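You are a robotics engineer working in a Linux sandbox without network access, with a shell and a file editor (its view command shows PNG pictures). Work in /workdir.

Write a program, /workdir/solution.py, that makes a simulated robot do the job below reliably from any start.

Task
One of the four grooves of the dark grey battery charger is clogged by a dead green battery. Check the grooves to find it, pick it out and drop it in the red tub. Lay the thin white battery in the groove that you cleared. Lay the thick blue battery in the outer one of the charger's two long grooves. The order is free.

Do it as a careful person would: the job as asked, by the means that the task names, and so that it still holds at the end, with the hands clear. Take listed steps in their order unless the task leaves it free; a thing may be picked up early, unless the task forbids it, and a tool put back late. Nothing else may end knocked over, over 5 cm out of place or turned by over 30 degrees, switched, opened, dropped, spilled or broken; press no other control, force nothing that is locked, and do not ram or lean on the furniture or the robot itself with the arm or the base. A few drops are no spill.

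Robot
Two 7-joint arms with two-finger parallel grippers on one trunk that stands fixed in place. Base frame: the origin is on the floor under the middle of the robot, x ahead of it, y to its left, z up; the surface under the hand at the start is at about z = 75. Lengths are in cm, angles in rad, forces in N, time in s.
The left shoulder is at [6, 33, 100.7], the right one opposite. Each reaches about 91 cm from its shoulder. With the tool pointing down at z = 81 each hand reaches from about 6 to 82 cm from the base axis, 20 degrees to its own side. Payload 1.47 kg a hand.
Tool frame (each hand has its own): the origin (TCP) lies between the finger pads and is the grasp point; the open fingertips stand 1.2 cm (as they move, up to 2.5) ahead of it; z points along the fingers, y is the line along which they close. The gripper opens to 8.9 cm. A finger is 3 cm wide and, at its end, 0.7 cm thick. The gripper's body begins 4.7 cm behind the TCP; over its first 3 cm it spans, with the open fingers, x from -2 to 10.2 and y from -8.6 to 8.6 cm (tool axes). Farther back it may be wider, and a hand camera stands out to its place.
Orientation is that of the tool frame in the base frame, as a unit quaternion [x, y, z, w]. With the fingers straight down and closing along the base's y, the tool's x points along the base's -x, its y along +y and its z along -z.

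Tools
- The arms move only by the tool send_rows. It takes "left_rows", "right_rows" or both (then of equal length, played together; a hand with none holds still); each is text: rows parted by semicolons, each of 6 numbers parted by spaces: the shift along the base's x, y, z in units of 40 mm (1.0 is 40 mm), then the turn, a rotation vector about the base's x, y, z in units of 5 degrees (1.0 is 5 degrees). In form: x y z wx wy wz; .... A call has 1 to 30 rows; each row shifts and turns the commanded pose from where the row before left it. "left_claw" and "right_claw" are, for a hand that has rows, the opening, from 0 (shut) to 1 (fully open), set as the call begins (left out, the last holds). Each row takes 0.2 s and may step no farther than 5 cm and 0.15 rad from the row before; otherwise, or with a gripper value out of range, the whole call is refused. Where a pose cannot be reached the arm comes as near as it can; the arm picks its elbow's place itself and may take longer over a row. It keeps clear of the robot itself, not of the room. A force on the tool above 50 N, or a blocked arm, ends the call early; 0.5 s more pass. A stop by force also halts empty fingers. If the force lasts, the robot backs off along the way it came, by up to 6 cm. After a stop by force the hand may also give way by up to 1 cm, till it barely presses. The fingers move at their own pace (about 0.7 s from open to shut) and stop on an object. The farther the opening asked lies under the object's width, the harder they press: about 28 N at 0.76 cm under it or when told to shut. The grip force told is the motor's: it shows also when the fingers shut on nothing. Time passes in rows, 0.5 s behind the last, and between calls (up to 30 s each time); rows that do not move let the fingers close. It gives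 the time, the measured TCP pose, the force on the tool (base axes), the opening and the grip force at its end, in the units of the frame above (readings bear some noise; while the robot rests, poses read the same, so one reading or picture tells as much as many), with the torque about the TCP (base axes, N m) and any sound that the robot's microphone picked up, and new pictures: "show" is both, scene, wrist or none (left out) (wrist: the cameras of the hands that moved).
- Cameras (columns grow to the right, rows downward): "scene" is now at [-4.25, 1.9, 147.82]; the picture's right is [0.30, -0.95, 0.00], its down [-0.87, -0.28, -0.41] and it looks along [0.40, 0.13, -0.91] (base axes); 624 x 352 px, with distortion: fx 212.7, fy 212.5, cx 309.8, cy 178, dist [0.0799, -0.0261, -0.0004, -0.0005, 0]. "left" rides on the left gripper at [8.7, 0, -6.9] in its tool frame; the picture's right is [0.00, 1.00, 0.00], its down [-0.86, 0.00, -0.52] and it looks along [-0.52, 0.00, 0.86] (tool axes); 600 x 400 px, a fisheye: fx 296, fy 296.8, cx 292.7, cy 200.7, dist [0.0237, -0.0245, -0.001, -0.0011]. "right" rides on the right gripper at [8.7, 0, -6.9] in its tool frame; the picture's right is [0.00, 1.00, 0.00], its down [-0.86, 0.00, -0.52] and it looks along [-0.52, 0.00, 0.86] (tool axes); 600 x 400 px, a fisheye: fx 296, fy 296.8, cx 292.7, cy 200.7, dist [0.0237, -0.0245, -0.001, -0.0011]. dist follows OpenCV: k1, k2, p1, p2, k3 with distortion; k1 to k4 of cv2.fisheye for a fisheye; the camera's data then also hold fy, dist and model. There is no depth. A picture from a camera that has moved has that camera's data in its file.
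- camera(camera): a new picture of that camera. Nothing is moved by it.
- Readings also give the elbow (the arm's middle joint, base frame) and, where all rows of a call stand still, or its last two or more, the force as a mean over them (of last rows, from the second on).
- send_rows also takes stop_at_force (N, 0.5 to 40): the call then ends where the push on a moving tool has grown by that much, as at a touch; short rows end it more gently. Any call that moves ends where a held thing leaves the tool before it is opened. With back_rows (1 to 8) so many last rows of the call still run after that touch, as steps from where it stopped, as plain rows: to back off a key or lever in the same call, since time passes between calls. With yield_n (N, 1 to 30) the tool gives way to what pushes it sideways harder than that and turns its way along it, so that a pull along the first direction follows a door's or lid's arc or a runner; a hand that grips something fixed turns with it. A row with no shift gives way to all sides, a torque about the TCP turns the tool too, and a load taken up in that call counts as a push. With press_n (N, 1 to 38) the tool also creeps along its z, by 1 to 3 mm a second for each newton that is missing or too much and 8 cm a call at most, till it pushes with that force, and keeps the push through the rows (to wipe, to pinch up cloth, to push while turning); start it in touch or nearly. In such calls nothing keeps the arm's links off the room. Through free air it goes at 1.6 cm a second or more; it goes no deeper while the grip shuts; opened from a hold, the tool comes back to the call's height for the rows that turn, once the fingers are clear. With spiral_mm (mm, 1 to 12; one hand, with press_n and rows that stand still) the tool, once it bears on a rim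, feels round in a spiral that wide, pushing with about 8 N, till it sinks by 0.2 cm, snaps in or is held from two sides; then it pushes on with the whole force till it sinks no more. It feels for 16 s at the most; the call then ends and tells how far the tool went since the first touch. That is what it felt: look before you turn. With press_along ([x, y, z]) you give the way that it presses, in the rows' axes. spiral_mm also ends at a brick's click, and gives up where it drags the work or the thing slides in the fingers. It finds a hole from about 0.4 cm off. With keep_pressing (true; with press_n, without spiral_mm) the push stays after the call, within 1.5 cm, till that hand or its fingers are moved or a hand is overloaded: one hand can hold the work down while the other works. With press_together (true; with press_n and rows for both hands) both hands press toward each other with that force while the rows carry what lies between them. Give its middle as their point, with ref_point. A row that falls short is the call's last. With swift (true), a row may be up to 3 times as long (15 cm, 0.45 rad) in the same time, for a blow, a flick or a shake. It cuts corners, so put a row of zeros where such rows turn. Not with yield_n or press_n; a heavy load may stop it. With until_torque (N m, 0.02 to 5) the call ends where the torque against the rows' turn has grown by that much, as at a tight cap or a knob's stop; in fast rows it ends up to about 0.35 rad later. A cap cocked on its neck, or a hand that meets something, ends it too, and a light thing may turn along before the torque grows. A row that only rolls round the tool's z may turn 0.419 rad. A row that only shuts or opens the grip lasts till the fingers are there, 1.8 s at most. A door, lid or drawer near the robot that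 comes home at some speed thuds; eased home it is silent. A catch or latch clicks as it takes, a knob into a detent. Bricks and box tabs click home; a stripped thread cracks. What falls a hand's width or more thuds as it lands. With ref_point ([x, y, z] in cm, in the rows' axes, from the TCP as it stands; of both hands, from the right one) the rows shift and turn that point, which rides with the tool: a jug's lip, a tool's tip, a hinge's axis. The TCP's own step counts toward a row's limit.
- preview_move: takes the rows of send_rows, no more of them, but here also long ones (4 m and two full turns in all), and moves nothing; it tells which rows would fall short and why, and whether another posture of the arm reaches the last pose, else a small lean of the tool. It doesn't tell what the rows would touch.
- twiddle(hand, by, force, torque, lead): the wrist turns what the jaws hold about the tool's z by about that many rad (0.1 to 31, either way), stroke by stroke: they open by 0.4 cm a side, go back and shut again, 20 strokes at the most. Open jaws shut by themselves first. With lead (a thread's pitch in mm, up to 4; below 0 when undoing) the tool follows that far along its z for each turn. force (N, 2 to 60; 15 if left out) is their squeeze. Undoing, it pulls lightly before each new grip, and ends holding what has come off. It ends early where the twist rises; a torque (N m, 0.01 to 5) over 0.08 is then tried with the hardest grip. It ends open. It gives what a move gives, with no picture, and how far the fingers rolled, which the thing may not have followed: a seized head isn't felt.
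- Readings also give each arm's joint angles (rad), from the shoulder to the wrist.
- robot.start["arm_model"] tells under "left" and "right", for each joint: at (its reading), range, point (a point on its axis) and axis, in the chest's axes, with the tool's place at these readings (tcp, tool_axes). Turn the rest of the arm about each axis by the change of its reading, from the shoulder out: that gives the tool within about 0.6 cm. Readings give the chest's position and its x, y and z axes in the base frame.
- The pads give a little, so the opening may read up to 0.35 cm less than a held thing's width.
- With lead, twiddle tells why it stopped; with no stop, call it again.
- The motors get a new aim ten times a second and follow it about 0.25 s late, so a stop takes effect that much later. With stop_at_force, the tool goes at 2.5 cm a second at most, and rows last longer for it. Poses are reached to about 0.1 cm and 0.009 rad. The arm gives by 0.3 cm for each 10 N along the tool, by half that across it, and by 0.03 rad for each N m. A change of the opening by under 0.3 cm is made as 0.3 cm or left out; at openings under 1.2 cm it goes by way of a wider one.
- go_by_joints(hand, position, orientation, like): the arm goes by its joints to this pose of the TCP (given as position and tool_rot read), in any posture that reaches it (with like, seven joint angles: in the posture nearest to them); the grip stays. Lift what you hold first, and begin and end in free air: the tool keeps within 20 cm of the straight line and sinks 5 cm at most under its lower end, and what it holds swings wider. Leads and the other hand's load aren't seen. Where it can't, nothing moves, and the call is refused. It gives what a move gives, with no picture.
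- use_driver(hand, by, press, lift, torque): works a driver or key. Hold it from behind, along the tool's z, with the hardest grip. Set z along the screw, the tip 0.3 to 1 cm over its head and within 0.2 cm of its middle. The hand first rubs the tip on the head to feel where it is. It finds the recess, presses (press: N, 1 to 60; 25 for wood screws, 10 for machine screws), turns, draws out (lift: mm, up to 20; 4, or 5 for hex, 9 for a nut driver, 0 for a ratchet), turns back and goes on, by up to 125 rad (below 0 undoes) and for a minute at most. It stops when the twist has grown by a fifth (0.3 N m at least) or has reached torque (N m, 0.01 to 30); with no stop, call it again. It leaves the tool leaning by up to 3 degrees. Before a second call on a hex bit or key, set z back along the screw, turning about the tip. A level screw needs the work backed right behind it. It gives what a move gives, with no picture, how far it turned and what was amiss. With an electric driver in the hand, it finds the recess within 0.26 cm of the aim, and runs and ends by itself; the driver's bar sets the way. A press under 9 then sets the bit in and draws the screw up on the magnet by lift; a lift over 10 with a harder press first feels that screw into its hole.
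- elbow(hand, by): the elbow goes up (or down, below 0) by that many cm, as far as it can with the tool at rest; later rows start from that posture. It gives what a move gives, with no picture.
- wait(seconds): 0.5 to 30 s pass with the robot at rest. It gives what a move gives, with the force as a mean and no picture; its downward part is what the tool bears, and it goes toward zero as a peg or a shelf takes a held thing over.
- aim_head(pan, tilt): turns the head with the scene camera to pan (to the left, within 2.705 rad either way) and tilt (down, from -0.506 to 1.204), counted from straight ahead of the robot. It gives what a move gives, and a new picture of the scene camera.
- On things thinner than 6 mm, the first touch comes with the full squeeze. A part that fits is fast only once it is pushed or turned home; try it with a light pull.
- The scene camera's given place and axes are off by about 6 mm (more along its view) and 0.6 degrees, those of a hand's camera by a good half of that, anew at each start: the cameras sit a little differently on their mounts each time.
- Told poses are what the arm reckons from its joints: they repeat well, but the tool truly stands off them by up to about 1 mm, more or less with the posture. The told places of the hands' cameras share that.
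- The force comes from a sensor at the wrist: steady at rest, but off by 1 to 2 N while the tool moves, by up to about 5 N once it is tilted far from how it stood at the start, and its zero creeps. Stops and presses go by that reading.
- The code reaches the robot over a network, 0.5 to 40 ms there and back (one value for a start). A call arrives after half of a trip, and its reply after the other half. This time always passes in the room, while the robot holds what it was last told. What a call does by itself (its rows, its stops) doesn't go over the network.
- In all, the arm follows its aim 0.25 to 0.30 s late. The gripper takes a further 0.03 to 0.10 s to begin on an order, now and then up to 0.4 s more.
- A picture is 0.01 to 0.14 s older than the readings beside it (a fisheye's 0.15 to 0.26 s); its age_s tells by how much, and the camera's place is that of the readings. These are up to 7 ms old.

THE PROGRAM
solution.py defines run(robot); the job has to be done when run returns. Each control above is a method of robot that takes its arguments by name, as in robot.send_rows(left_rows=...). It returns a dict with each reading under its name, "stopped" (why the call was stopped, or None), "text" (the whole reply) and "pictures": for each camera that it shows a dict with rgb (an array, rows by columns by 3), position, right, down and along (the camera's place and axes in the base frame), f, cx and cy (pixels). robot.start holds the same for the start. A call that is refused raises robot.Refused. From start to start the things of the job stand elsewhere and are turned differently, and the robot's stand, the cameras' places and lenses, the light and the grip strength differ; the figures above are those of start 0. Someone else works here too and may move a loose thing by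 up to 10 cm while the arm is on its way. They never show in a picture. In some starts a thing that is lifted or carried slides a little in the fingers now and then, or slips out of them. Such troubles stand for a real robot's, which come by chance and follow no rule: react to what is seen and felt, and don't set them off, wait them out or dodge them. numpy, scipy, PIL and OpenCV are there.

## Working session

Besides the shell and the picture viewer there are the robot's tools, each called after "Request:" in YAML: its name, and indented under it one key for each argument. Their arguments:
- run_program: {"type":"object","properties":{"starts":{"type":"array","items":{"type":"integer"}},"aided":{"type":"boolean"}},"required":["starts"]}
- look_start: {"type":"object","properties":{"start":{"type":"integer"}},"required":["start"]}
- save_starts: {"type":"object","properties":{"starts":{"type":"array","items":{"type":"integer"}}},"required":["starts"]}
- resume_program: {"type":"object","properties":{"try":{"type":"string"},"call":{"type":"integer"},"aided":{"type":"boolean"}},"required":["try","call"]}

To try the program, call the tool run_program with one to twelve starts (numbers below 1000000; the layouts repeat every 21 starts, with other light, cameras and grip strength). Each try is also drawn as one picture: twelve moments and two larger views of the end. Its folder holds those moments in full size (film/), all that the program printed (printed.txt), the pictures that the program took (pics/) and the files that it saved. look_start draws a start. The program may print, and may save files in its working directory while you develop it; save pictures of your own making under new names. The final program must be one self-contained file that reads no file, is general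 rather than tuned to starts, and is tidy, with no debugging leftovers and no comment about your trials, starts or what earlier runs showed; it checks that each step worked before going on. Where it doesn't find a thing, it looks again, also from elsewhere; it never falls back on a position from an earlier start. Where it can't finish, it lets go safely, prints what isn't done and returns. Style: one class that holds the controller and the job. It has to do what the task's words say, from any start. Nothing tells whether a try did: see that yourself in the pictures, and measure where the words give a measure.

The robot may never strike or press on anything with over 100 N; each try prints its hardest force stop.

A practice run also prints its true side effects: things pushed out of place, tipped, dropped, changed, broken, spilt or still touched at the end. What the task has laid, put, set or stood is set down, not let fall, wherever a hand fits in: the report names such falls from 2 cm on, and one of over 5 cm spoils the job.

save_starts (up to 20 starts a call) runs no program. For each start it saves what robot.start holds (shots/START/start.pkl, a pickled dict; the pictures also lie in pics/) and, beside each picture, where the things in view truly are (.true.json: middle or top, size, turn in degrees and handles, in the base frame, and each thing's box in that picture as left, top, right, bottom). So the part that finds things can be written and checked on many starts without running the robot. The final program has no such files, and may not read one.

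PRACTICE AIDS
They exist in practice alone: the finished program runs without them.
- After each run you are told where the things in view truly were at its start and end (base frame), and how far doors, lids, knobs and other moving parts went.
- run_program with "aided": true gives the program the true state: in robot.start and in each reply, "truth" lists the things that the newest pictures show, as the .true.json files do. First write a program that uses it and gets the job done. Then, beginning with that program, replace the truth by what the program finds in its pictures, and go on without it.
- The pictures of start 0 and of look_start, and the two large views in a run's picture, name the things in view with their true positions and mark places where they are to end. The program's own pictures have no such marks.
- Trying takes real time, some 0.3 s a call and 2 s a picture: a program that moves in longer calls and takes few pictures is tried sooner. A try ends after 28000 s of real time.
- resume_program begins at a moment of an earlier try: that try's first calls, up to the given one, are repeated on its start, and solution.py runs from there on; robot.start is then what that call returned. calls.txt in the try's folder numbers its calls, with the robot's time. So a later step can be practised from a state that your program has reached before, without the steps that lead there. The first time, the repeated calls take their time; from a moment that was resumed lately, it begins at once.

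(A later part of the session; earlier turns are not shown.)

Request:
run_program:
  starts: [4011,4012,4013,4014,4015,4016,4017,4018,4019,4020,4021]

```text
start 4011: the program ran to its end; ended at 308 s after 154 calls; force stops 0; side effects: none; picture: runs/048_start4011/film.png
truly, at the start (base frame, cm): alkaline AAA battery middle [60.0, -12.0, 78.1], turned 2.0 degrees; tub for used batteries top [26.8, 35.6, 75.2], turned 158.0 degrees; rechargeable AAA battery middle [39.5, -19.1, 75.5], turned 112.0 degrees; charger's right small bay top [59.9, -11.7, 76.8], turned -93.0 degrees; lithium battery middle [32.0, 2.1, 75.8], turned -119.0 degrees; charger's left big bay top [59.5, -0.2, 76.8], turned -93.0 degrees; battery charger middle [57.0, -5.8, 76.7], turned -93.0 degrees; battery spring middle [56.3, -0.1, 77.7], slid to -0.0 (shut 0.0, open 0.3); tray for rechargeables middle [60.0, -25.0, 75.7], turned -94.0 degrees; battery spring middle [54.9, 10.6, 77.7], slid to -0.0 (shut 0.0, open 0.3); tub for used batteries middle [26.8, 35.6, 78.5], turned 158.0 degrees; tray for lithium batteries middle [70.5, -24.0, 75.9], turned -87.0 degrees; battery tester middle [56.0, 8.8, 76.7], turned -86.0 degrees
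truly, at the end (base frame, cm): alkaline AAA battery middle [26.7, 35.7, 75.7], turned -106.0 degrees; tub for used batteries top [26.8, 35.6, 75.2], turned 158.0 degrees; rechargeable AAA battery middle [60.0, -11.6, 77.3], turned -3.0 degrees; charger's right small bay top [59.9, -11.7, 76.8], turned -93.0 degrees; lithium battery middle [59.6, -0.1, 77.6], turned -3.0 degrees; charger's left big bay top [59.5, -0.3, 76.8], turned -93.0 degrees; battery spring middle [57.5, -11.6, 77.4], slid to 0.19 (shut 0.0, open 0.3); battery spring middle [57.9, -8.1, 77.4], slid to -0.0 (shut 0.0, open 0.3); battery spring middle [56.1, -4.1, 77.7], slid to -0.0 (shut 0.0, open 0.3); tray for rechargeables middle [60.0, -25.0, 75.7], turned -94.0 degrees; battery charger middle [57.0, -5.8, 76.7], turned -93.0 degrees; battery spring middle [56.1, -0.1, 77.7], slid to 0.19 (shut 0.0, open 0.3); tray for lithium batteries middle [70.5, -24.0, 75.9], turned -87.0 degrees; battery spring middle [57.2, 6.8, 77.4], slid to -0.0 (shut 0.0, open 0.3); battery spring middle [54.9, 10.6, 77.7], slid to -0.0 (shut 0.0, open 0.3); battery tester middle [56.0, 8.8, 76.7], turned -86.0 degrees
truly, parts that move: battery spring slides from 0 (shut) to 3 (open) mm: -0 at the start, -0 to 2 on the way, -0 at the end; minus key slides from 0 (shut) to 1 (open) mm: -0 at the start, -0 to -0 on the way, -0 at the end; battery cover slides from 0 (shut) to 54 (open) mm: 0 at the start, 0 to 0 on the way, 0 at the end

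start 4012: the program ran to its end; ended at 310 s after 152 calls; force stops 0; side effects: none; picture: runs/048_start4012/film.png
truly, at the start (base frame, cm): alkaline AAA battery middle [60.0, -17.0, 78.1], turned 2.0 degrees; tub for used batteries top [34.6, 11.3, 75.2], turned 176.0 degrees; rechargeable AAA battery middle [39.9, -17.4, 75.5], turned 85.0 degrees; charger's right small bay top [59.9, -16.7, 76.8], turned -93.0 degrees; lithium battery middle [41.5, -6.5, 75.8], turned -26.0 degrees; charger's left big bay top [59.5, -5.2, 76.8], turned -93.0 degrees; battery charger middle [57.0, -10.8, 76.7], turned -93.0 degrees; tray for rechargeables middle [60.0, -30.0, 75.7], turned -94.0 degrees; tub for used batteries middle [34.6, 11.3, 78.5], turned 176.0 degrees; battery spring middle [56.3, -5.1, 77.7], slid to -0.0 (shut 0.0, open 0.3); battery spring middle [54.9, 5.6, 77.7], slid to -0.0 (shut 0.0, open 0.3); tray for lithium batteries middle [70.5, -29.0, 75.9], turned -87.0 degrees; battery tester middle [56.0, 3.8, 76.7], turned -86.0 degrees
truly, at the end (base frame, cm): alkaline AAA battery middle [34.7, 11.2, 75.7], turned -123.0 degrees; tub for used batteries top [34.6, 11.3, 75.2], turned 176.0 degrees; rechargeable AAA battery middle [60.1, -16.6, 77.3], turned -3.0 degrees; charger's right small bay top [60.0, -16.7, 76.8], turned -93.0 degrees; lithium battery middle [59.6, -5.1, 77.6], turned -3.0 degrees; charger's left big bay top [59.5, -5.2, 76.8], turned -93.0 degrees; battery spring middle [58.0, -13.1, 77.4], slid to -0.0 (shut 0.0, open 0.3); battery spring middle [56.1, -9.1, 77.7], slid to -0.0 (shut 0.0, open 0.3); battery charger middle [57.0, -10.8, 76.7], turned -93.0 degrees; battery spring middle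 [56.2, -5.1, 77.7], slid to 0.19 (shut 0.0, open 0.3); tray for rechargeables middle [60.0, -30.0, 75.7], turned -94.0 degrees; battery spring middle [57.2, 1.8, 77.4], slid to -0.0 (shut 0.0, open 0.3); battery spring middle [54.9, 5.6, 77.7], slid to -0.0 (shut 0.0, open 0.3); battery tester middle [56.0, 3.8, 76.7], turned -86.0 degrees; tray for lithium batteries middle [70.5, -29.0, 75.9], turned -87.0 degrees; tub for used batteries middle [34.6, 11.3, 78.5], turned 176.0 degrees
truly, parts that move: battery spring slides from 0 (shut) to 3 (open) mm: -0 at the start, -0 to 2.1 on the way, -0 at the end

start 4013: the program ran to its end; ended at 304 s after 154 calls; force stops 0; side effects: none; picture: runs/048_start4013/film.png
truly, at the start (base frame, cm): alkaline AAA battery middle [60.0, -12.0, 78.1], turned 2.0 degrees; tub for used batteries top [38.9, 14.8, 75.2], turned 122.0 degrees; rechargeable AAA battery middle [32.1, -11.8, 75.5], turned 20.0 degrees; charger's right small bay top [59.9, -11.7, 76.8], turned -93.0 degrees; lithium battery middle [40.1, -2.7, 75.8], turned -141.0 degrees; charger's left big bay top [59.5, -0.2, 76.8], turned -93.0 degrees; tub for used batteries middle [38.9, 14.8, 78.5], turned 122.0 degrees; battery tester middle [56.0, 8.8, 76.7], turned -86.0 degrees; battery spring middle [56.3, -0.1, 77.7], slid to -0.0 (shut 0.0, open 0.3); battery spring middle [56.1, -4.1, 77.7], slid to -0.0 (shut 0.0, open 0.3); battery charger middle [57.0, -5.8, 76.7], turned -93.0 degrees; eraser middle [71.0, 9.5, 75.6], turned -65.0 degrees
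truly, at the end (base frame, cm): alkaline AAA battery middle [38.7, 14.8, 75.7], turned -126.0 degrees; tub for used batteries top [38.9, 14.8, 75.2], turned 122.0 degrees; rechargeable AAA battery middle [60.1, -11.6, 77.3], turned -3.0 degrees; charger's right small bay top [60.0, -11.7, 76.8], turned -93.0 degrees; lithium battery middle [59.7, -0.1, 77.6], turned -3.0 degrees; charger's left big bay top [59.6, -0.2, 76.8], turned -93.0 degrees; battery spring middle [57.6, -11.5, 77.4], slid to 0.19 (shut 0.0, open 0.3); battery spring middle [58.0, -8.1, 77.4], slid to -0.0 (shut 0.0, open 0.3); battery spring middle [56.2, -4.1, 77.7], slid to -0.0 (shut 0.0, open 0.3); tray for rechargeables middle [60.0, -25.0, 75.7], turned -94.0 degrees; battery charger middle [57.1, -5.8, 76.7], turned -93.0 degrees; battery spring middle [56.2, -0.1, 77.7], slid to 0.19 (shut 0.0, open 0.3); tray for lithium batteries middle [70.5, -24.0, 75.9], turned -87.0 degrees; battery spring middle [57.2, 6.8, 77.4], slid to -0.0 (shut 0.0, open 0.3); battery spring middle [54.9, 10.6, 77.7], slid to -0.0 (shut 0.0, open 0.3); battery tester middle [56.0, 8.8, 76.7], turned -86.0 degrees
truly, parts that move: battery spring slides from 0 (shut) to 3 (open) mm: -0 at the start, -0 to 2 on the way, -0 at the end

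start 4014: the program ran to its end; ended at 309 s after 153 calls; force stops 0; side effects: none; picture: runs/048_start4014/film.png
truly, at the start (base frame, cm): alkaline AAA battery middle [60.0, -12.0, 78.1], turned 2.0 degrees; tub for used batteries top [35.7, 27.6, 75.2], turned -18.0 degrees; rechargeable AAA battery middle [33.4, -15.6, 75.5], turned 58.0 degrees; charger's right small bay top [59.9, -11.7, 76.8], turned -93.0 degrees; lithium battery middle [37.7, 3.8, 75.8], turned -87.0 degrees; charger's left big bay top [59.5, -0.2, 76.8], turned -93.0 degrees; tub for used batteries middle [35.7, 27.6, 78.5], turned -18.0 degrees; battery tester middle [56.0, 8.8, 76.7], turned -86.0 degrees; battery charger middle [57.0, -5.8, 76.7], turned -93.0 degrees; tray for rechargeables middle [60.0, -25.0, 75.7], turned -94.0 degrees; tray for lithium batteries middle [70.5, -24.0, 75.9], turned -87.0 degrees
truly, at the end (base frame, cm): alkaline AAA battery middle [35.5, 27.5, 75.7], turned -124.0 degrees; tub for used batteries top [35.7, 27.6, 75.2], turned -18.0 degrees; rechargeable AAA battery middle [60.1, -11.5, 77.3], turned -3.0 degrees; charger's right small bay top [60.0, -11.6, 76.8], turned -93.0 degrees; lithium battery middle [59.6, -0.1, 77.6], turned -3.0 degrees; charger's left big bay top [59.5, -0.2, 76.8], turned -93.0 degrees; battery spring middle [57.6, -11.5, 77.4], slid to 0.19 (shut 0.0, open 0.3); battery spring middle [58.0, -8.1, 77.4], slid to -0.0 (shut 0.0, open 0.3); tray for rechargeables middle [60.0, -25.0, 75.7], turned -94.0 degrees; battery spring middle [56.1, -4.1, 77.7], slid to -0.0 (shut 0.0, open 0.3); battery charger middle [57.0, -5.8, 76.7], turned -93.0 degrees; battery spring middle [56.1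, -0.1, 77.7], slid to 0.19 (shut 0.0, open 0.3); tray for lithium batteries middle [70.5, -24.0, 75.9], turned -87.0 degrees; battery spring middle [57.2, 6.8, 77.4], slid to -0.0 (shut 0.0, open 0.3); battery spring middle [54.9, 10.6, 77.7], slid to -0.0 (shut 0.0, open 0.3); battery tester middle [56.0, 8.8, 76.7], turned -86.0 degrees
truly, parts that move: battery spring slides from 0 (shut) to 3 (open) mm: -0 at the start, -0 to 2 on the way, -0 at the end

start 4015: the program ran to its end; ended at 324 s after 154 calls; force stops 0; side effects: none; picture: runs/048_start4015/film.png
truly, at the start (base frame, cm): alkaline AAA battery middle [60.0, -22.0, 78.1], turned 2.0 degrees; tub for used batteries top [27.7, -7.8, 75.2], turned 39.0 degrees; rechargeable AAA battery middle [49.7, -30.6, 75.5], turned 73.0 degrees; charger's right small bay top [59.9, -21.7, 76.8], turned -93.0 degrees; lithium battery middle [46.4, -10.6, 75.8], turned -99.0 degrees; charger's left big bay top [59.5, -10.2, 76.8], turned -93.0 degrees; battery spring middle [54.9, 0.6, 77.7], slid to -0.0 (shut 0.0, open 0.3); tray for rechargeables middle [60.0, -35.0, 75.7], turned -94.0 degrees; battery tester middle [56.0, -1.2, 76.7], turned -86.0 degrees; battery spring middle [56.1, -14.1, 77.7], slid to -0.0 (shut 0.0, open 0.3); battery charger middle [57.0, -15.8, 76.7], turned -93.0 degrees; battery spring middle [56.3, -10.1, 77.7], slid to -0.0 (shut 0.0, open 0.3); tray for lithium batteries middle [70.5, -34.0, 75.9], turned -87.0 degrees; eraser middle [71.0, -0.5, 75.6], turned -65.0 degrees; tub for used batteries middle [27.7, -7.8, 78.5], turned 39.0 degrees
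truly, at the end (base frame, cm): alkaline AAA battery middle [27.4, -7.8, 75.7], turned -130.0 degrees; tub for used batteries top [27.7, -7.8, 75.2], turned 39.0 degrees; rechargeable AAA battery middle [60.1, -21.5, 77.3], turned -3.0 degrees; charger's right small bay top [60.0, -21.7, 76.8], turned -93.0 degrees; lithium battery middle [59.6, -10.1, 77.6], turned -3.0 degrees; charger's left big bay top [59.5, -10.2, 76.8], turned -93.0 degrees; battery spring middle [56.1, -14.1, 77.7], slid to -0.0 (shut 0.0, open 0.3); battery spring middle [56.1, -10.1, 77.7], slid to 0.19 (shut 0.0, open 0.3); battery charger middle [57.0, -15.8, 76.7], turned -93.0 degrees; tub for used batteries middle [27.7, -7.8, 78.5], turned 39.0 degrees; battery spring middle [57.2, -3.2, 77.4], slid to -0.0 (shut 0.0, open 0.3); battery spring middle [54.9, 0.6, 77.7], slid to -0.0 (shut 0.0, open 0.3); battery tester middle [56.0, -1.2, 76.7], turned -86.0 degrees; tray for rechargeables middle [60.0, -35.0, 75.7], turned -94.0 degrees; plus key middle [32.7, 74.9, 76.9], slid to -0.0 (shut 0.0, open 0.1); lock key middle [33.5, 75.8, 76.9], slid to -0.0 (shut 0.0, open 0.1)
truly, parts that move: battery spring slides from 0 (shut) to 3 (open) mm: -0 at the start, -0 to 2 on the way, -0 at the end; plus key slides from 0 (shut) to 1 (open) mm: -0 at the start, -0 to -0 on the way, -0 at the end; lock key slides from 0 (shut) to 1 (open) mm: -0 at the start, -0 to -0 on the way, -0 at the end; light key slides from 0 (shut) to 1 (open) mm: -0 at the start, -0 to -0 on the way, -0 at the end; turbo key slides from 0 (shut) to 1 (open) mm: -0 at the start, -0 to -0 on the way, -0 at the end; power key slides from 0 (shut) to 1 (open) mm: -0 at the start, -0 to -0 on the way, -0 at the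 end

start 4016: the program ran to its end; ended at 318 s after 154 calls; force stops 0; side effects: none; picture: runs/048_start4016/film.png
truly, at the start (base frame, cm): alkaline AAA battery middle [65.0, -22.0, 78.1], turned 2.0 degrees; tub for used batteries top [30.6, 2.7, 75.2], turned -133.0 degrees; rechargeable AAA battery middle [43.1, -24.8, 75.5], turned 25.0 degrees; charger's right small bay top [64.9, -21.7, 76.8], turned -93.0 degrees; lithium battery middle [41.5, -14.1, 75.8], turned -165.0 degrees; charger's left big bay top [64.5, -10.2, 76.8], turned -93.0 degrees; tub for used batteries middle [30.6, 2.7, 78.5], turned -133.0 degrees; battery tester middle [61.0, -1.2, 76.7], turned -86.0 degrees; battery charger middle [62.0, -15.8, 76.7], turned -93.0 degrees; eraser middle [76.0, -0.5, 75.6], turned -65.0 degrees
truly, at the end (base frame, cm): alkaline AAA battery middle [30.6, 2.5, 75.7], turned -125.0 degrees; tub for used batteries top [30.6, 2.7, 75.2], turned -133.0 degrees; rechargeable AAA battery middle [65.0, -21.6, 77.3], turned -3.0 degrees; charger's right small bay top [65.0, -21.7, 76.8], turned -93.0 degrees; lithium battery middle [64.6, -10.2, 77.6], turned -3.0 degrees; charger's left big bay top [64.5, -10.2, 76.8], turned -93.0 degrees; battery spring middle [61.1, -14.1, 77.7], slid to -0.0 (shut 0.0, open 0.3); battery spring middle [61.1, -10.1, 77.7], slid to 0.19 (shut 0.0, open 0.3); battery charger middle [62.0, -15.8, 76.7], turned -93.0 degrees; battery spring middle [62.2, -3.2, 77.4], slid to -0.0 (shut 0.0, open 0.3); battery spring middle [59.9, 0.6, 77.7], slid to -0.0 (shut 0.0, open 0.3); battery tester middle [61.0, -1.2, 76.7], turned -86.0 degrees; tub for used batteries middle [30.6, 2.7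, 78.5], turned -133.0 degrees; tray for rechargeables middle [65.0, -35.0, 75.7], turned -94.0 degrees; gold remote middle [38.5, 78.2, 75.9], turned -28.0 degrees; tray for lithium batteries middle [75.5, -34.0, 75.9], turned -87.0 degrees
truly, parts that move: battery spring slides from 0 (shut) to 3 (open) mm: -0 at the start, -0 to 2 on the way, -0 at the end; minus key slides from 0 (shut) to 1 (open) mm: -0 at the start, -0 to -0 on the way, -0 at the end; plus key slides from 0 (shut) to 1 (open) mm: -0 at the start, -0 to -0 on the way, -0 at the end; timer key slides from 0 (shut) to 1 (open) mm: -0 at the start, -0 to -0 on the way, -0 at the end; clean key slides from 0 (shut) to 1 (open) mm: -0 at the start, -0 to -0 on the way, -0 at the end; lock key slides from 0 (shut) to 1 (open) mm: -0 at the start, -0 to -0 on the way, -0 at the end; battery cover slides from 0 (shut) to 54 (open) mm: 0 at the start, 0 to 0 on the way, 0 at the end

start 4017: the program ran to its end; ended at 302 s after 148 calls; force stops 0; side effects: none; picture: runs/048_start4017/film.png
truly, at the start (base frame, cm): alkaline AAA battery middle [60.0, -12.0, 78.1], turned 2.0 degrees; tub for used batteries top [27.8, 32.4, 75.2], turned -163.0 degrees; rechargeable AAA battery middle [31.7, -12.9, 75.5], turned 157.0 degrees; charger's right small bay top [59.9, -11.7, 76.8], turned -93.0 degrees; lithium battery middle [40.9, -3.0, 75.8], turned -24.0 degrees; charger's left big bay top [59.5, -0.2, 76.8], turned -93.0 degrees; battery spring middle [54.9, 10.6, 77.7], slid to -0.0 (shut 0.0, open 0.3); battery tester middle [56.0, 8.8, 76.7], turned -86.0 degrees; battery spring middle [56.3, -0.1, 77.7], slid to -0.0 (shut 0.0, open 0.3); tray for rechargeables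 middle [60.0, -25.0, 75.7], turned -94.0 degrees; tub for used batteries middle [27.8, 32.4, 78.5], turned -163.0 degrees; battery charger middle [57.0, -5.8, 76.7], turned -93.0 degrees; eraser middle [71.0, 9.5, 75.6], turned -65.0 degrees; tray for lithium batteries middle [70.5, -24.0, 75.9], turned -87.0 degrees
truly, at the end (base frame, cm): alkaline AAA battery middle [27.5, 32.5, 75.7], turned -104.0 degrees; tub for used batteries top [27.8, 32.4, 75.2], turned -163.0 degrees; rechargeable AAA battery middle [60.1, -11.7, 77.3], turned -3.0 degrees; charger's right small bay top [60.0, -11.7, 76.8], turned -93.0 degrees; lithium battery middle [59.6, -0.2, 77.6], turned -3.0 degrees; charger's left big bay top [59.5, -0.2, 76.8], turned -93.0 degrees; battery spring middle [57.6, -11.6, 77.4], slid to 0.19 (shut 0.0, open 0.3); battery spring middle [58.0, -8.1, 77.4], slid to -0.0 (shut 0.0, open 0.3); battery spring middle [56.1, -4.1, 77.7], slid to -0.0 (shut 0.0, open 0.3); tray for rechargeables middle [60.0, -25.0, 75.7], turned -94.0 degrees; battery charger middle [57.0, -5.8, 76.7], turned -93.0 degrees; battery spring middle [56.2, -0.1, 77.7], slid to 0.19 (shut 0.0, open 0.3); tray for lithium batteries middle [70.5, -24.0, 75.9], turned -87.0 degrees; battery spring middle [57.2, 6.8, 77.4], slid to -0.0 (shut 0.0, open 0.3); battery spring middle [54.9, 10.6, 77.7], slid to -0.0 (shut 0.0, open 0.3); battery tester middle [56.0, 8.8, 76.7], turned -86.0 degrees
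truly, parts that move: battery spring slides from 0 (shut) to 3 (open) mm: -0 at the start, -0 to 2 on the way, -0 at the end; battery cover slides from 0 (shut) to 54 (open) mm: 0 at the start, 0 to 0 on the way, 0 at the end

start 4018: the program ran to its end; ended at 300 s after 149 calls; force stops 0; side effects: none; picture: runs/048_start4018/film.png
truly, at the start (base frame, cm): alkaline AAA battery middle [60.0, -12.0, 78.1], turned 2.0 degrees; tub for used batteries top [33.2, 26.1, 75.2], turned 159.0 degrees; rechargeable AAA battery middle [28.3, -11.5, 75.5], turned -43.0 degrees; charger's right small bay top [59.9, -11.7, 76.8], turned -93.0 degrees; lithium battery middle [35.9, 11.2, 75.8], turned -142.0 degrees; charger's left big bay top [59.5, -0.2, 76.8], turned -93.0 degrees; tub for used batteries middle [33.2, 26.1, 78.5], turned 159.0 degrees; battery tester middle [56.0, 8.8, 76.7], turned -86.0 degrees; battery charger middle [57.0, -5.8, 76.7], turned -93.0 degrees
truly, at the end (base frame, cm): alkaline AAA battery middle [33.5, 26.2, 75.7], turned -112.0 degrees; tub for used batteries top [33.2, 26.1, 75.2], turned 159.0 degrees; rechargeable AAA battery middle [60.1, -11.6, 77.3], turned -3.0 degrees; charger's right small bay top [60.0, -11.7, 76.8], turned -93.0 degrees; lithium battery middle [59.6, -0.1, 77.6], turned -3.0 degrees; charger's left big bay top [59.5, -0.2, 76.8], turned -93.0 degrees; battery spring middle [57.6, -11.6, 77.4], slid to 0.18 (shut 0.0, open 0.3); battery spring middle [58.0, -8.1, 77.4], slid to -0.0 (shut 0.0, open 0.3); battery spring middle [56.1, -4.1, 77.7], slid to -0.0 (shut 0.0, open 0.3); tray for rechargeables middle [60.0, -25.0, 75.7], turned -94.0 degrees; battery charger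 middle [57.0, -5.8, 76.7], turned -93.0 degrees; battery spring middle [56.2, -0.1, 77.7], slid to 0.19 (shut 0.0, open 0.3); tray for lithium batteries middle [70.5, -24.0, 75.9], turned -87.0 degrees; battery spring middle [57.2, 6.8, 77.4], slid to -0.0 (shut 0.0, open 0.3); battery spring middle [54.9, 10.6, 77.7], slid to -0.0 (shut 0.0, open 0.3); battery tester middle [56.0, 8.8, 76.7], turned -86.0 degrees
truly, parts that move: plus key slides from 0 (shut) to 1 (open) mm: -0 at the start, -0 to -0 on the way, -0 at the end; minus key slides from 0 (shut) to 1 (open) mm: -0 at the start, -0 to -0 on the way, -0 at the end; lock key slides from 0 (shut) to 1 (open) mm: -0 at the start, -0 to -0 on the way, -0 at the end; clean key slides from 0 (shut) to 1 (open) mm: -0 at the start, -0 to -0 on the way, -0 at the end; timer key slides from 0 (shut) to 1 (open) mm: -0 at the start, -0 to -0 on the way, -0 at the end; quiet key slides from 0 (shut) to 1 (open) mm: -0 at the start, -0 to -0 on the way, -0 at the end; eco key slides from 0 (shut) to 1 (open) mm: -0 at the start, -0 to -0 on the way, -0 at the end; battery spring slides from 0 (shut) to 3 (open) mm: -0 at the start, -0 to 2 on the way, -0 at the end

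start 4019: the program ran to its end; ended at 308 s after 157 calls; force stops 0; side effects: none; picture: runs/048_start4019/film.png
truly, at the start (base frame, cm): alkaline AAA battery middle [60.0, -17.0, 78.1], turned 2.0 degrees; tub for used batteries top [38.7, 7.3, 75.2], turned 82.0 degrees; rechargeable AAA battery middle [33.1, -15.3, 75.5], turned -103.0 degrees; charger's right small bay top [59.9, -16.7, 76.8], turned -93.0 degrees; lithium battery middle [28.9, -9.0, 75.8], turned -90.0 degrees; charger's left big bay top [59.5, -5.2, 76.8], turned -93.0 degrees; tub for used batteries middle [38.7, 7.3, 78.5], turned 82.0 degrees; battery spring middle [54.9, 5.6, 77.7], slid to -0.0 (shut 0.0, open 0.3); battery charger middle [57.0, -10.8, 76.7], turned -93.0 degrees; battery spring middle [56.3, -5.1, 77.7], slid to -0.0 (shut 0.0, open 0.3); battery tester middle [56.0, 3.8, 76.7], turned -86.0 degrees; tray for rechargeables middle [60.0, -30.0, 75.7], turned -94.0 degrees; tray for lithium batteries middle [70.5, -29.0, 75.9], turned -87.0 degrees; eraser middle [71.0, 4.5, 75.6], turned -65.0 degrees
truly, at the end (base frame, cm): alkaline AAA battery middle [38.7, 7.3, 75.7], turned -129.0 degrees; tub for used batteries top [38.7, 7.3, 75.2], turned 82.0 degrees; rechargeable AAA battery middle [60.0, -16.7, 77.3], turned -3.0 degrees; charger's right small bay top [59.9, -16.7, 76.8], turned -93.0 degrees; lithium battery middle [59.6, -5.1, 77.6], turned -3.0 degrees; charger's left big bay top [59.5, -5.2, 76.8], turned -93.0 degrees; battery spring middle [58.0, -13.1, 77.4], slid to -0.0 (shut 0.0, open 0.3); battery spring middle [56.1, -9.0, 77.7], slid to -0.0 (shut 0.0, open 0.3); battery charger middle [57.0, -10.8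, 76.7], turned -93.0 degrees; battery spring middle [56.1, -5.0, 77.7], slid to 0.19 (shut 0.0, open 0.3); tray for rechargeables middle [60.0, -30.0, 75.7], turned -94.0 degrees; battery spring middle [57.2, 1.8, 77.4], slid to -0.0 (shut 0.0, open 0.3); battery spring middle [54.9, 5.6, 77.7], slid to -0.0 (shut 0.0, open 0.3); tub for used batteries middle [38.7, 7.3, 78.5], turned 82.0 degrees; battery tester middle [56.0, 3.8, 76.7], turned -86.0 degrees; tray for lithium batteries middle [70.5, -29.0, 75.9], turned -87.0 degrees
truly, parts that move: battery spring slides from 0 (shut) to 3 (open) mm: -0 at the start, -0 to 2 on the way, -0 at the end; minus key slides from 0 (shut) to 1 (open) mm: -0 at the start, -0 to -0 on the way, -0 at the end; plus key slides from 0 (shut) to 1 (open) mm: -0 at the start, -0 to -0 on the way, -0 at the end; battery cover slides from 0 (shut) to 54 (open) mm: 0 at the start, 0 to 0 on the way, 0 at the end

start 4020: the program ran to its end; ended at 315 s after 158 calls; force stops 0; side effects: none; picture: runs/048_start4020/film.png
truly, at the start (base frame, cm): alkaline AAA battery middle [60.0, -22.0, 78.1], turned 2.0 degrees; tub for used batteries top [45.6, 24.7, 75.2], turned -42.0 degrees; rechargeable AAA battery middle [29.7, -25.7, 75.5], turned -111.0 degrees; charger's right small bay top [59.9, -21.7, 76.8], turned -93.0 degrees; lithium battery middle [34.2, -6.9, 75.8], turned -76.0 degrees; charger's left big bay top [59.5, -10.2, 76.8], turned -93.0 degrees; battery tester middle [56.0, -1.2, 76.7], turned -86.0 degrees; tub for used batteries middle [45.6, 24.7, 78.5], turned -42.0 degrees; battery charger middle [57.0, -15.8, 76.7], turned -93.0 degrees; tray for rechargeables middle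 [60.0, -35.0, 75.7], turned -94.0 degrees; eraser middle [71.0, -0.5, 75.6], turned -65.0 degrees
truly, at the end (base frame, cm): alkaline AAA battery middle [44.2, 25.3, 75.7], turned -117.0 degrees; tub for used batteries top [45.6, 24.7, 75.2], turned -42.0 degrees; rechargeable AAA battery middle [60.0, -21.6, 77.3], turned -3.0 degrees; charger's right small bay top [59.9, -21.7, 76.8], turned -93.0 degrees; lithium battery middle [59.6, -10.2, 77.6], turned -3.0 degrees; charger's left big bay top [59.5, -10.3, 76.8], turned -93.0 degrees; battery spring middle [56.1, -14.1, 77.7], slid to -0.0 (shut 0.0, open 0.3); battery spring middle [56.1, -10.1, 77.7], slid to 0.19 (shut 0.0, open 0.3); battery charger middle [57.0, -15.8, 76.7], turned -93.0 degrees; battery spring middle [57.2, -3.2, 77.4], slid to -0.0 (shut 0.0, open 0.3); battery spring middle [54.9, 0.6, 77.7], slid to -0.0 (shut 0.0, open 0.3); battery tester middle [56.0, -1.2, 76.7], turned -86.0 degrees; tray for rechargeables middle [60.0, -35.0, 75.7], turned -94.0 degrees; tray for lithium batteries middle [70.5, -34.0, 75.9], turned -87.0 degrees; gold remote middle [33.5, 78.2, 75.9], turned -28.0 degrees; battery charger cord middle [76.4, -13.9, 75.8]
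truly, parts that move: battery spring slides from 0 (shut) to 3 (open) mm: -0 at the start, -0 to 2.1 on the way, -0 at the end; minus key slides from 0 (shut) to 1 (open) mm: -0 at the start, -0 to -0 on the way, -0 at the end; plus key slides from 0 (shut) to 1 (open) mm: -0 at the start, -0 to -0 on the way, -0 at the end; timer key slides from 0 (shut) to 1 (open) mm: -0 at the start, -0 to -0 on the way, -0 at the end; clean key slides from 0 (shut) to 1 (open) mm: -0 at the start, -0 to -0 on the way, -0 at the end; lock key slides from 0 (shut) to 1 (open) mm: -0 at the start, -0 to -0 on the way, -0 at the end; battery cover slides from 0 (shut) to 54 (open) mm: 0 at the start, 0 to 0 on the way, 0 at the end

start 4021: the program ran to its end; ended at 317 s after 154 calls; force stops 0; side effects: none; picture: runs/048_start4021/film.png
truly, at the start (base frame, cm): alkaline AAA battery middle [65.0, -17.0, 78.1], turned 2.0 degrees; tub for used batteries top [32.6, 11.1, 75.2], turned 8.0 degrees; rechargeable AAA battery middle [52.5, -16.7, 75.5], turned -104.0 degrees; charger's right small bay top [64.9, -16.7, 76.8], turned -93.0 degrees; lithium battery middle [40.3, -7.0, 75.8], turned 72.0 degrees; charger's left big bay top [64.5, -5.2, 76.8], turned -93.0 degrees; tub for used batteries middle [32.6, 11.1, 78.5], turned 8.0 degrees; battery tester middle [61.0, 3.8, 76.7], turned -86.0 degrees; battery charger middle [62.0, -10.8, 76.7], turned -93.0 degrees; tray for rechargeables middle [65.0, -30.0, 75.7], turned -94.0 degrees
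truly, at the end (base frame, cm): alkaline AAA battery middle [32.7, 11.1, 75.7], turned -121.0 degrees; tub for used batteries top [32.6, 11.1, 75.2], turned 8.0 degrees; rechargeable AAA battery middle [65.1, -16.6, 77.3], turned -3.0 degrees; charger's right small bay top [65.0, -16.7, 76.8], turned -93.0 degrees; lithium battery middle [64.7, -5.1, 77.6], turned -3.0 degrees; charger's left big bay top [64.6, -5.2, 76.8], turned -93.0 degrees; battery spring middle [61.2, -9.1, 77.7], slid to -0.0 (shut 0.0, open 0.3); battery spring middle [63.0, -13.1, 77.4], slid to -0.0 (shut 0.0, open 0.3); battery charger middle [62.1, -10.8, 76.7], turned -93.0 degrees; battery spring middle [61.2, -5.1, 77.7], slid to 0.19 (shut 0.0, open 0.3); tray for rechargeables middle [65.0, -30.0, 75.7], turned -94.0 degrees; battery spring middle [62.2, 1.8, 77.4], slid to -0.0 (shut 0.0, open 0.3); battery spring middle [59.9, 5.6, 77.7], slid to -0.0 (shut 0.0, open 0.3); battery tester middle [61.0, 3.8, 76.7], turned -86.0 degrees; tub for used batteries middle [32.6, 11.1, 78.5], turned 8.0 degrees; tray for lithium batteries middle [75.5, -29.0, 75.9], turned -87.0 degrees
truly, parts that move: battery spring slides from 0 (shut) to 3 (open) mm: -0 at the start, -0 to 2 on the way, -0 at the end
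```

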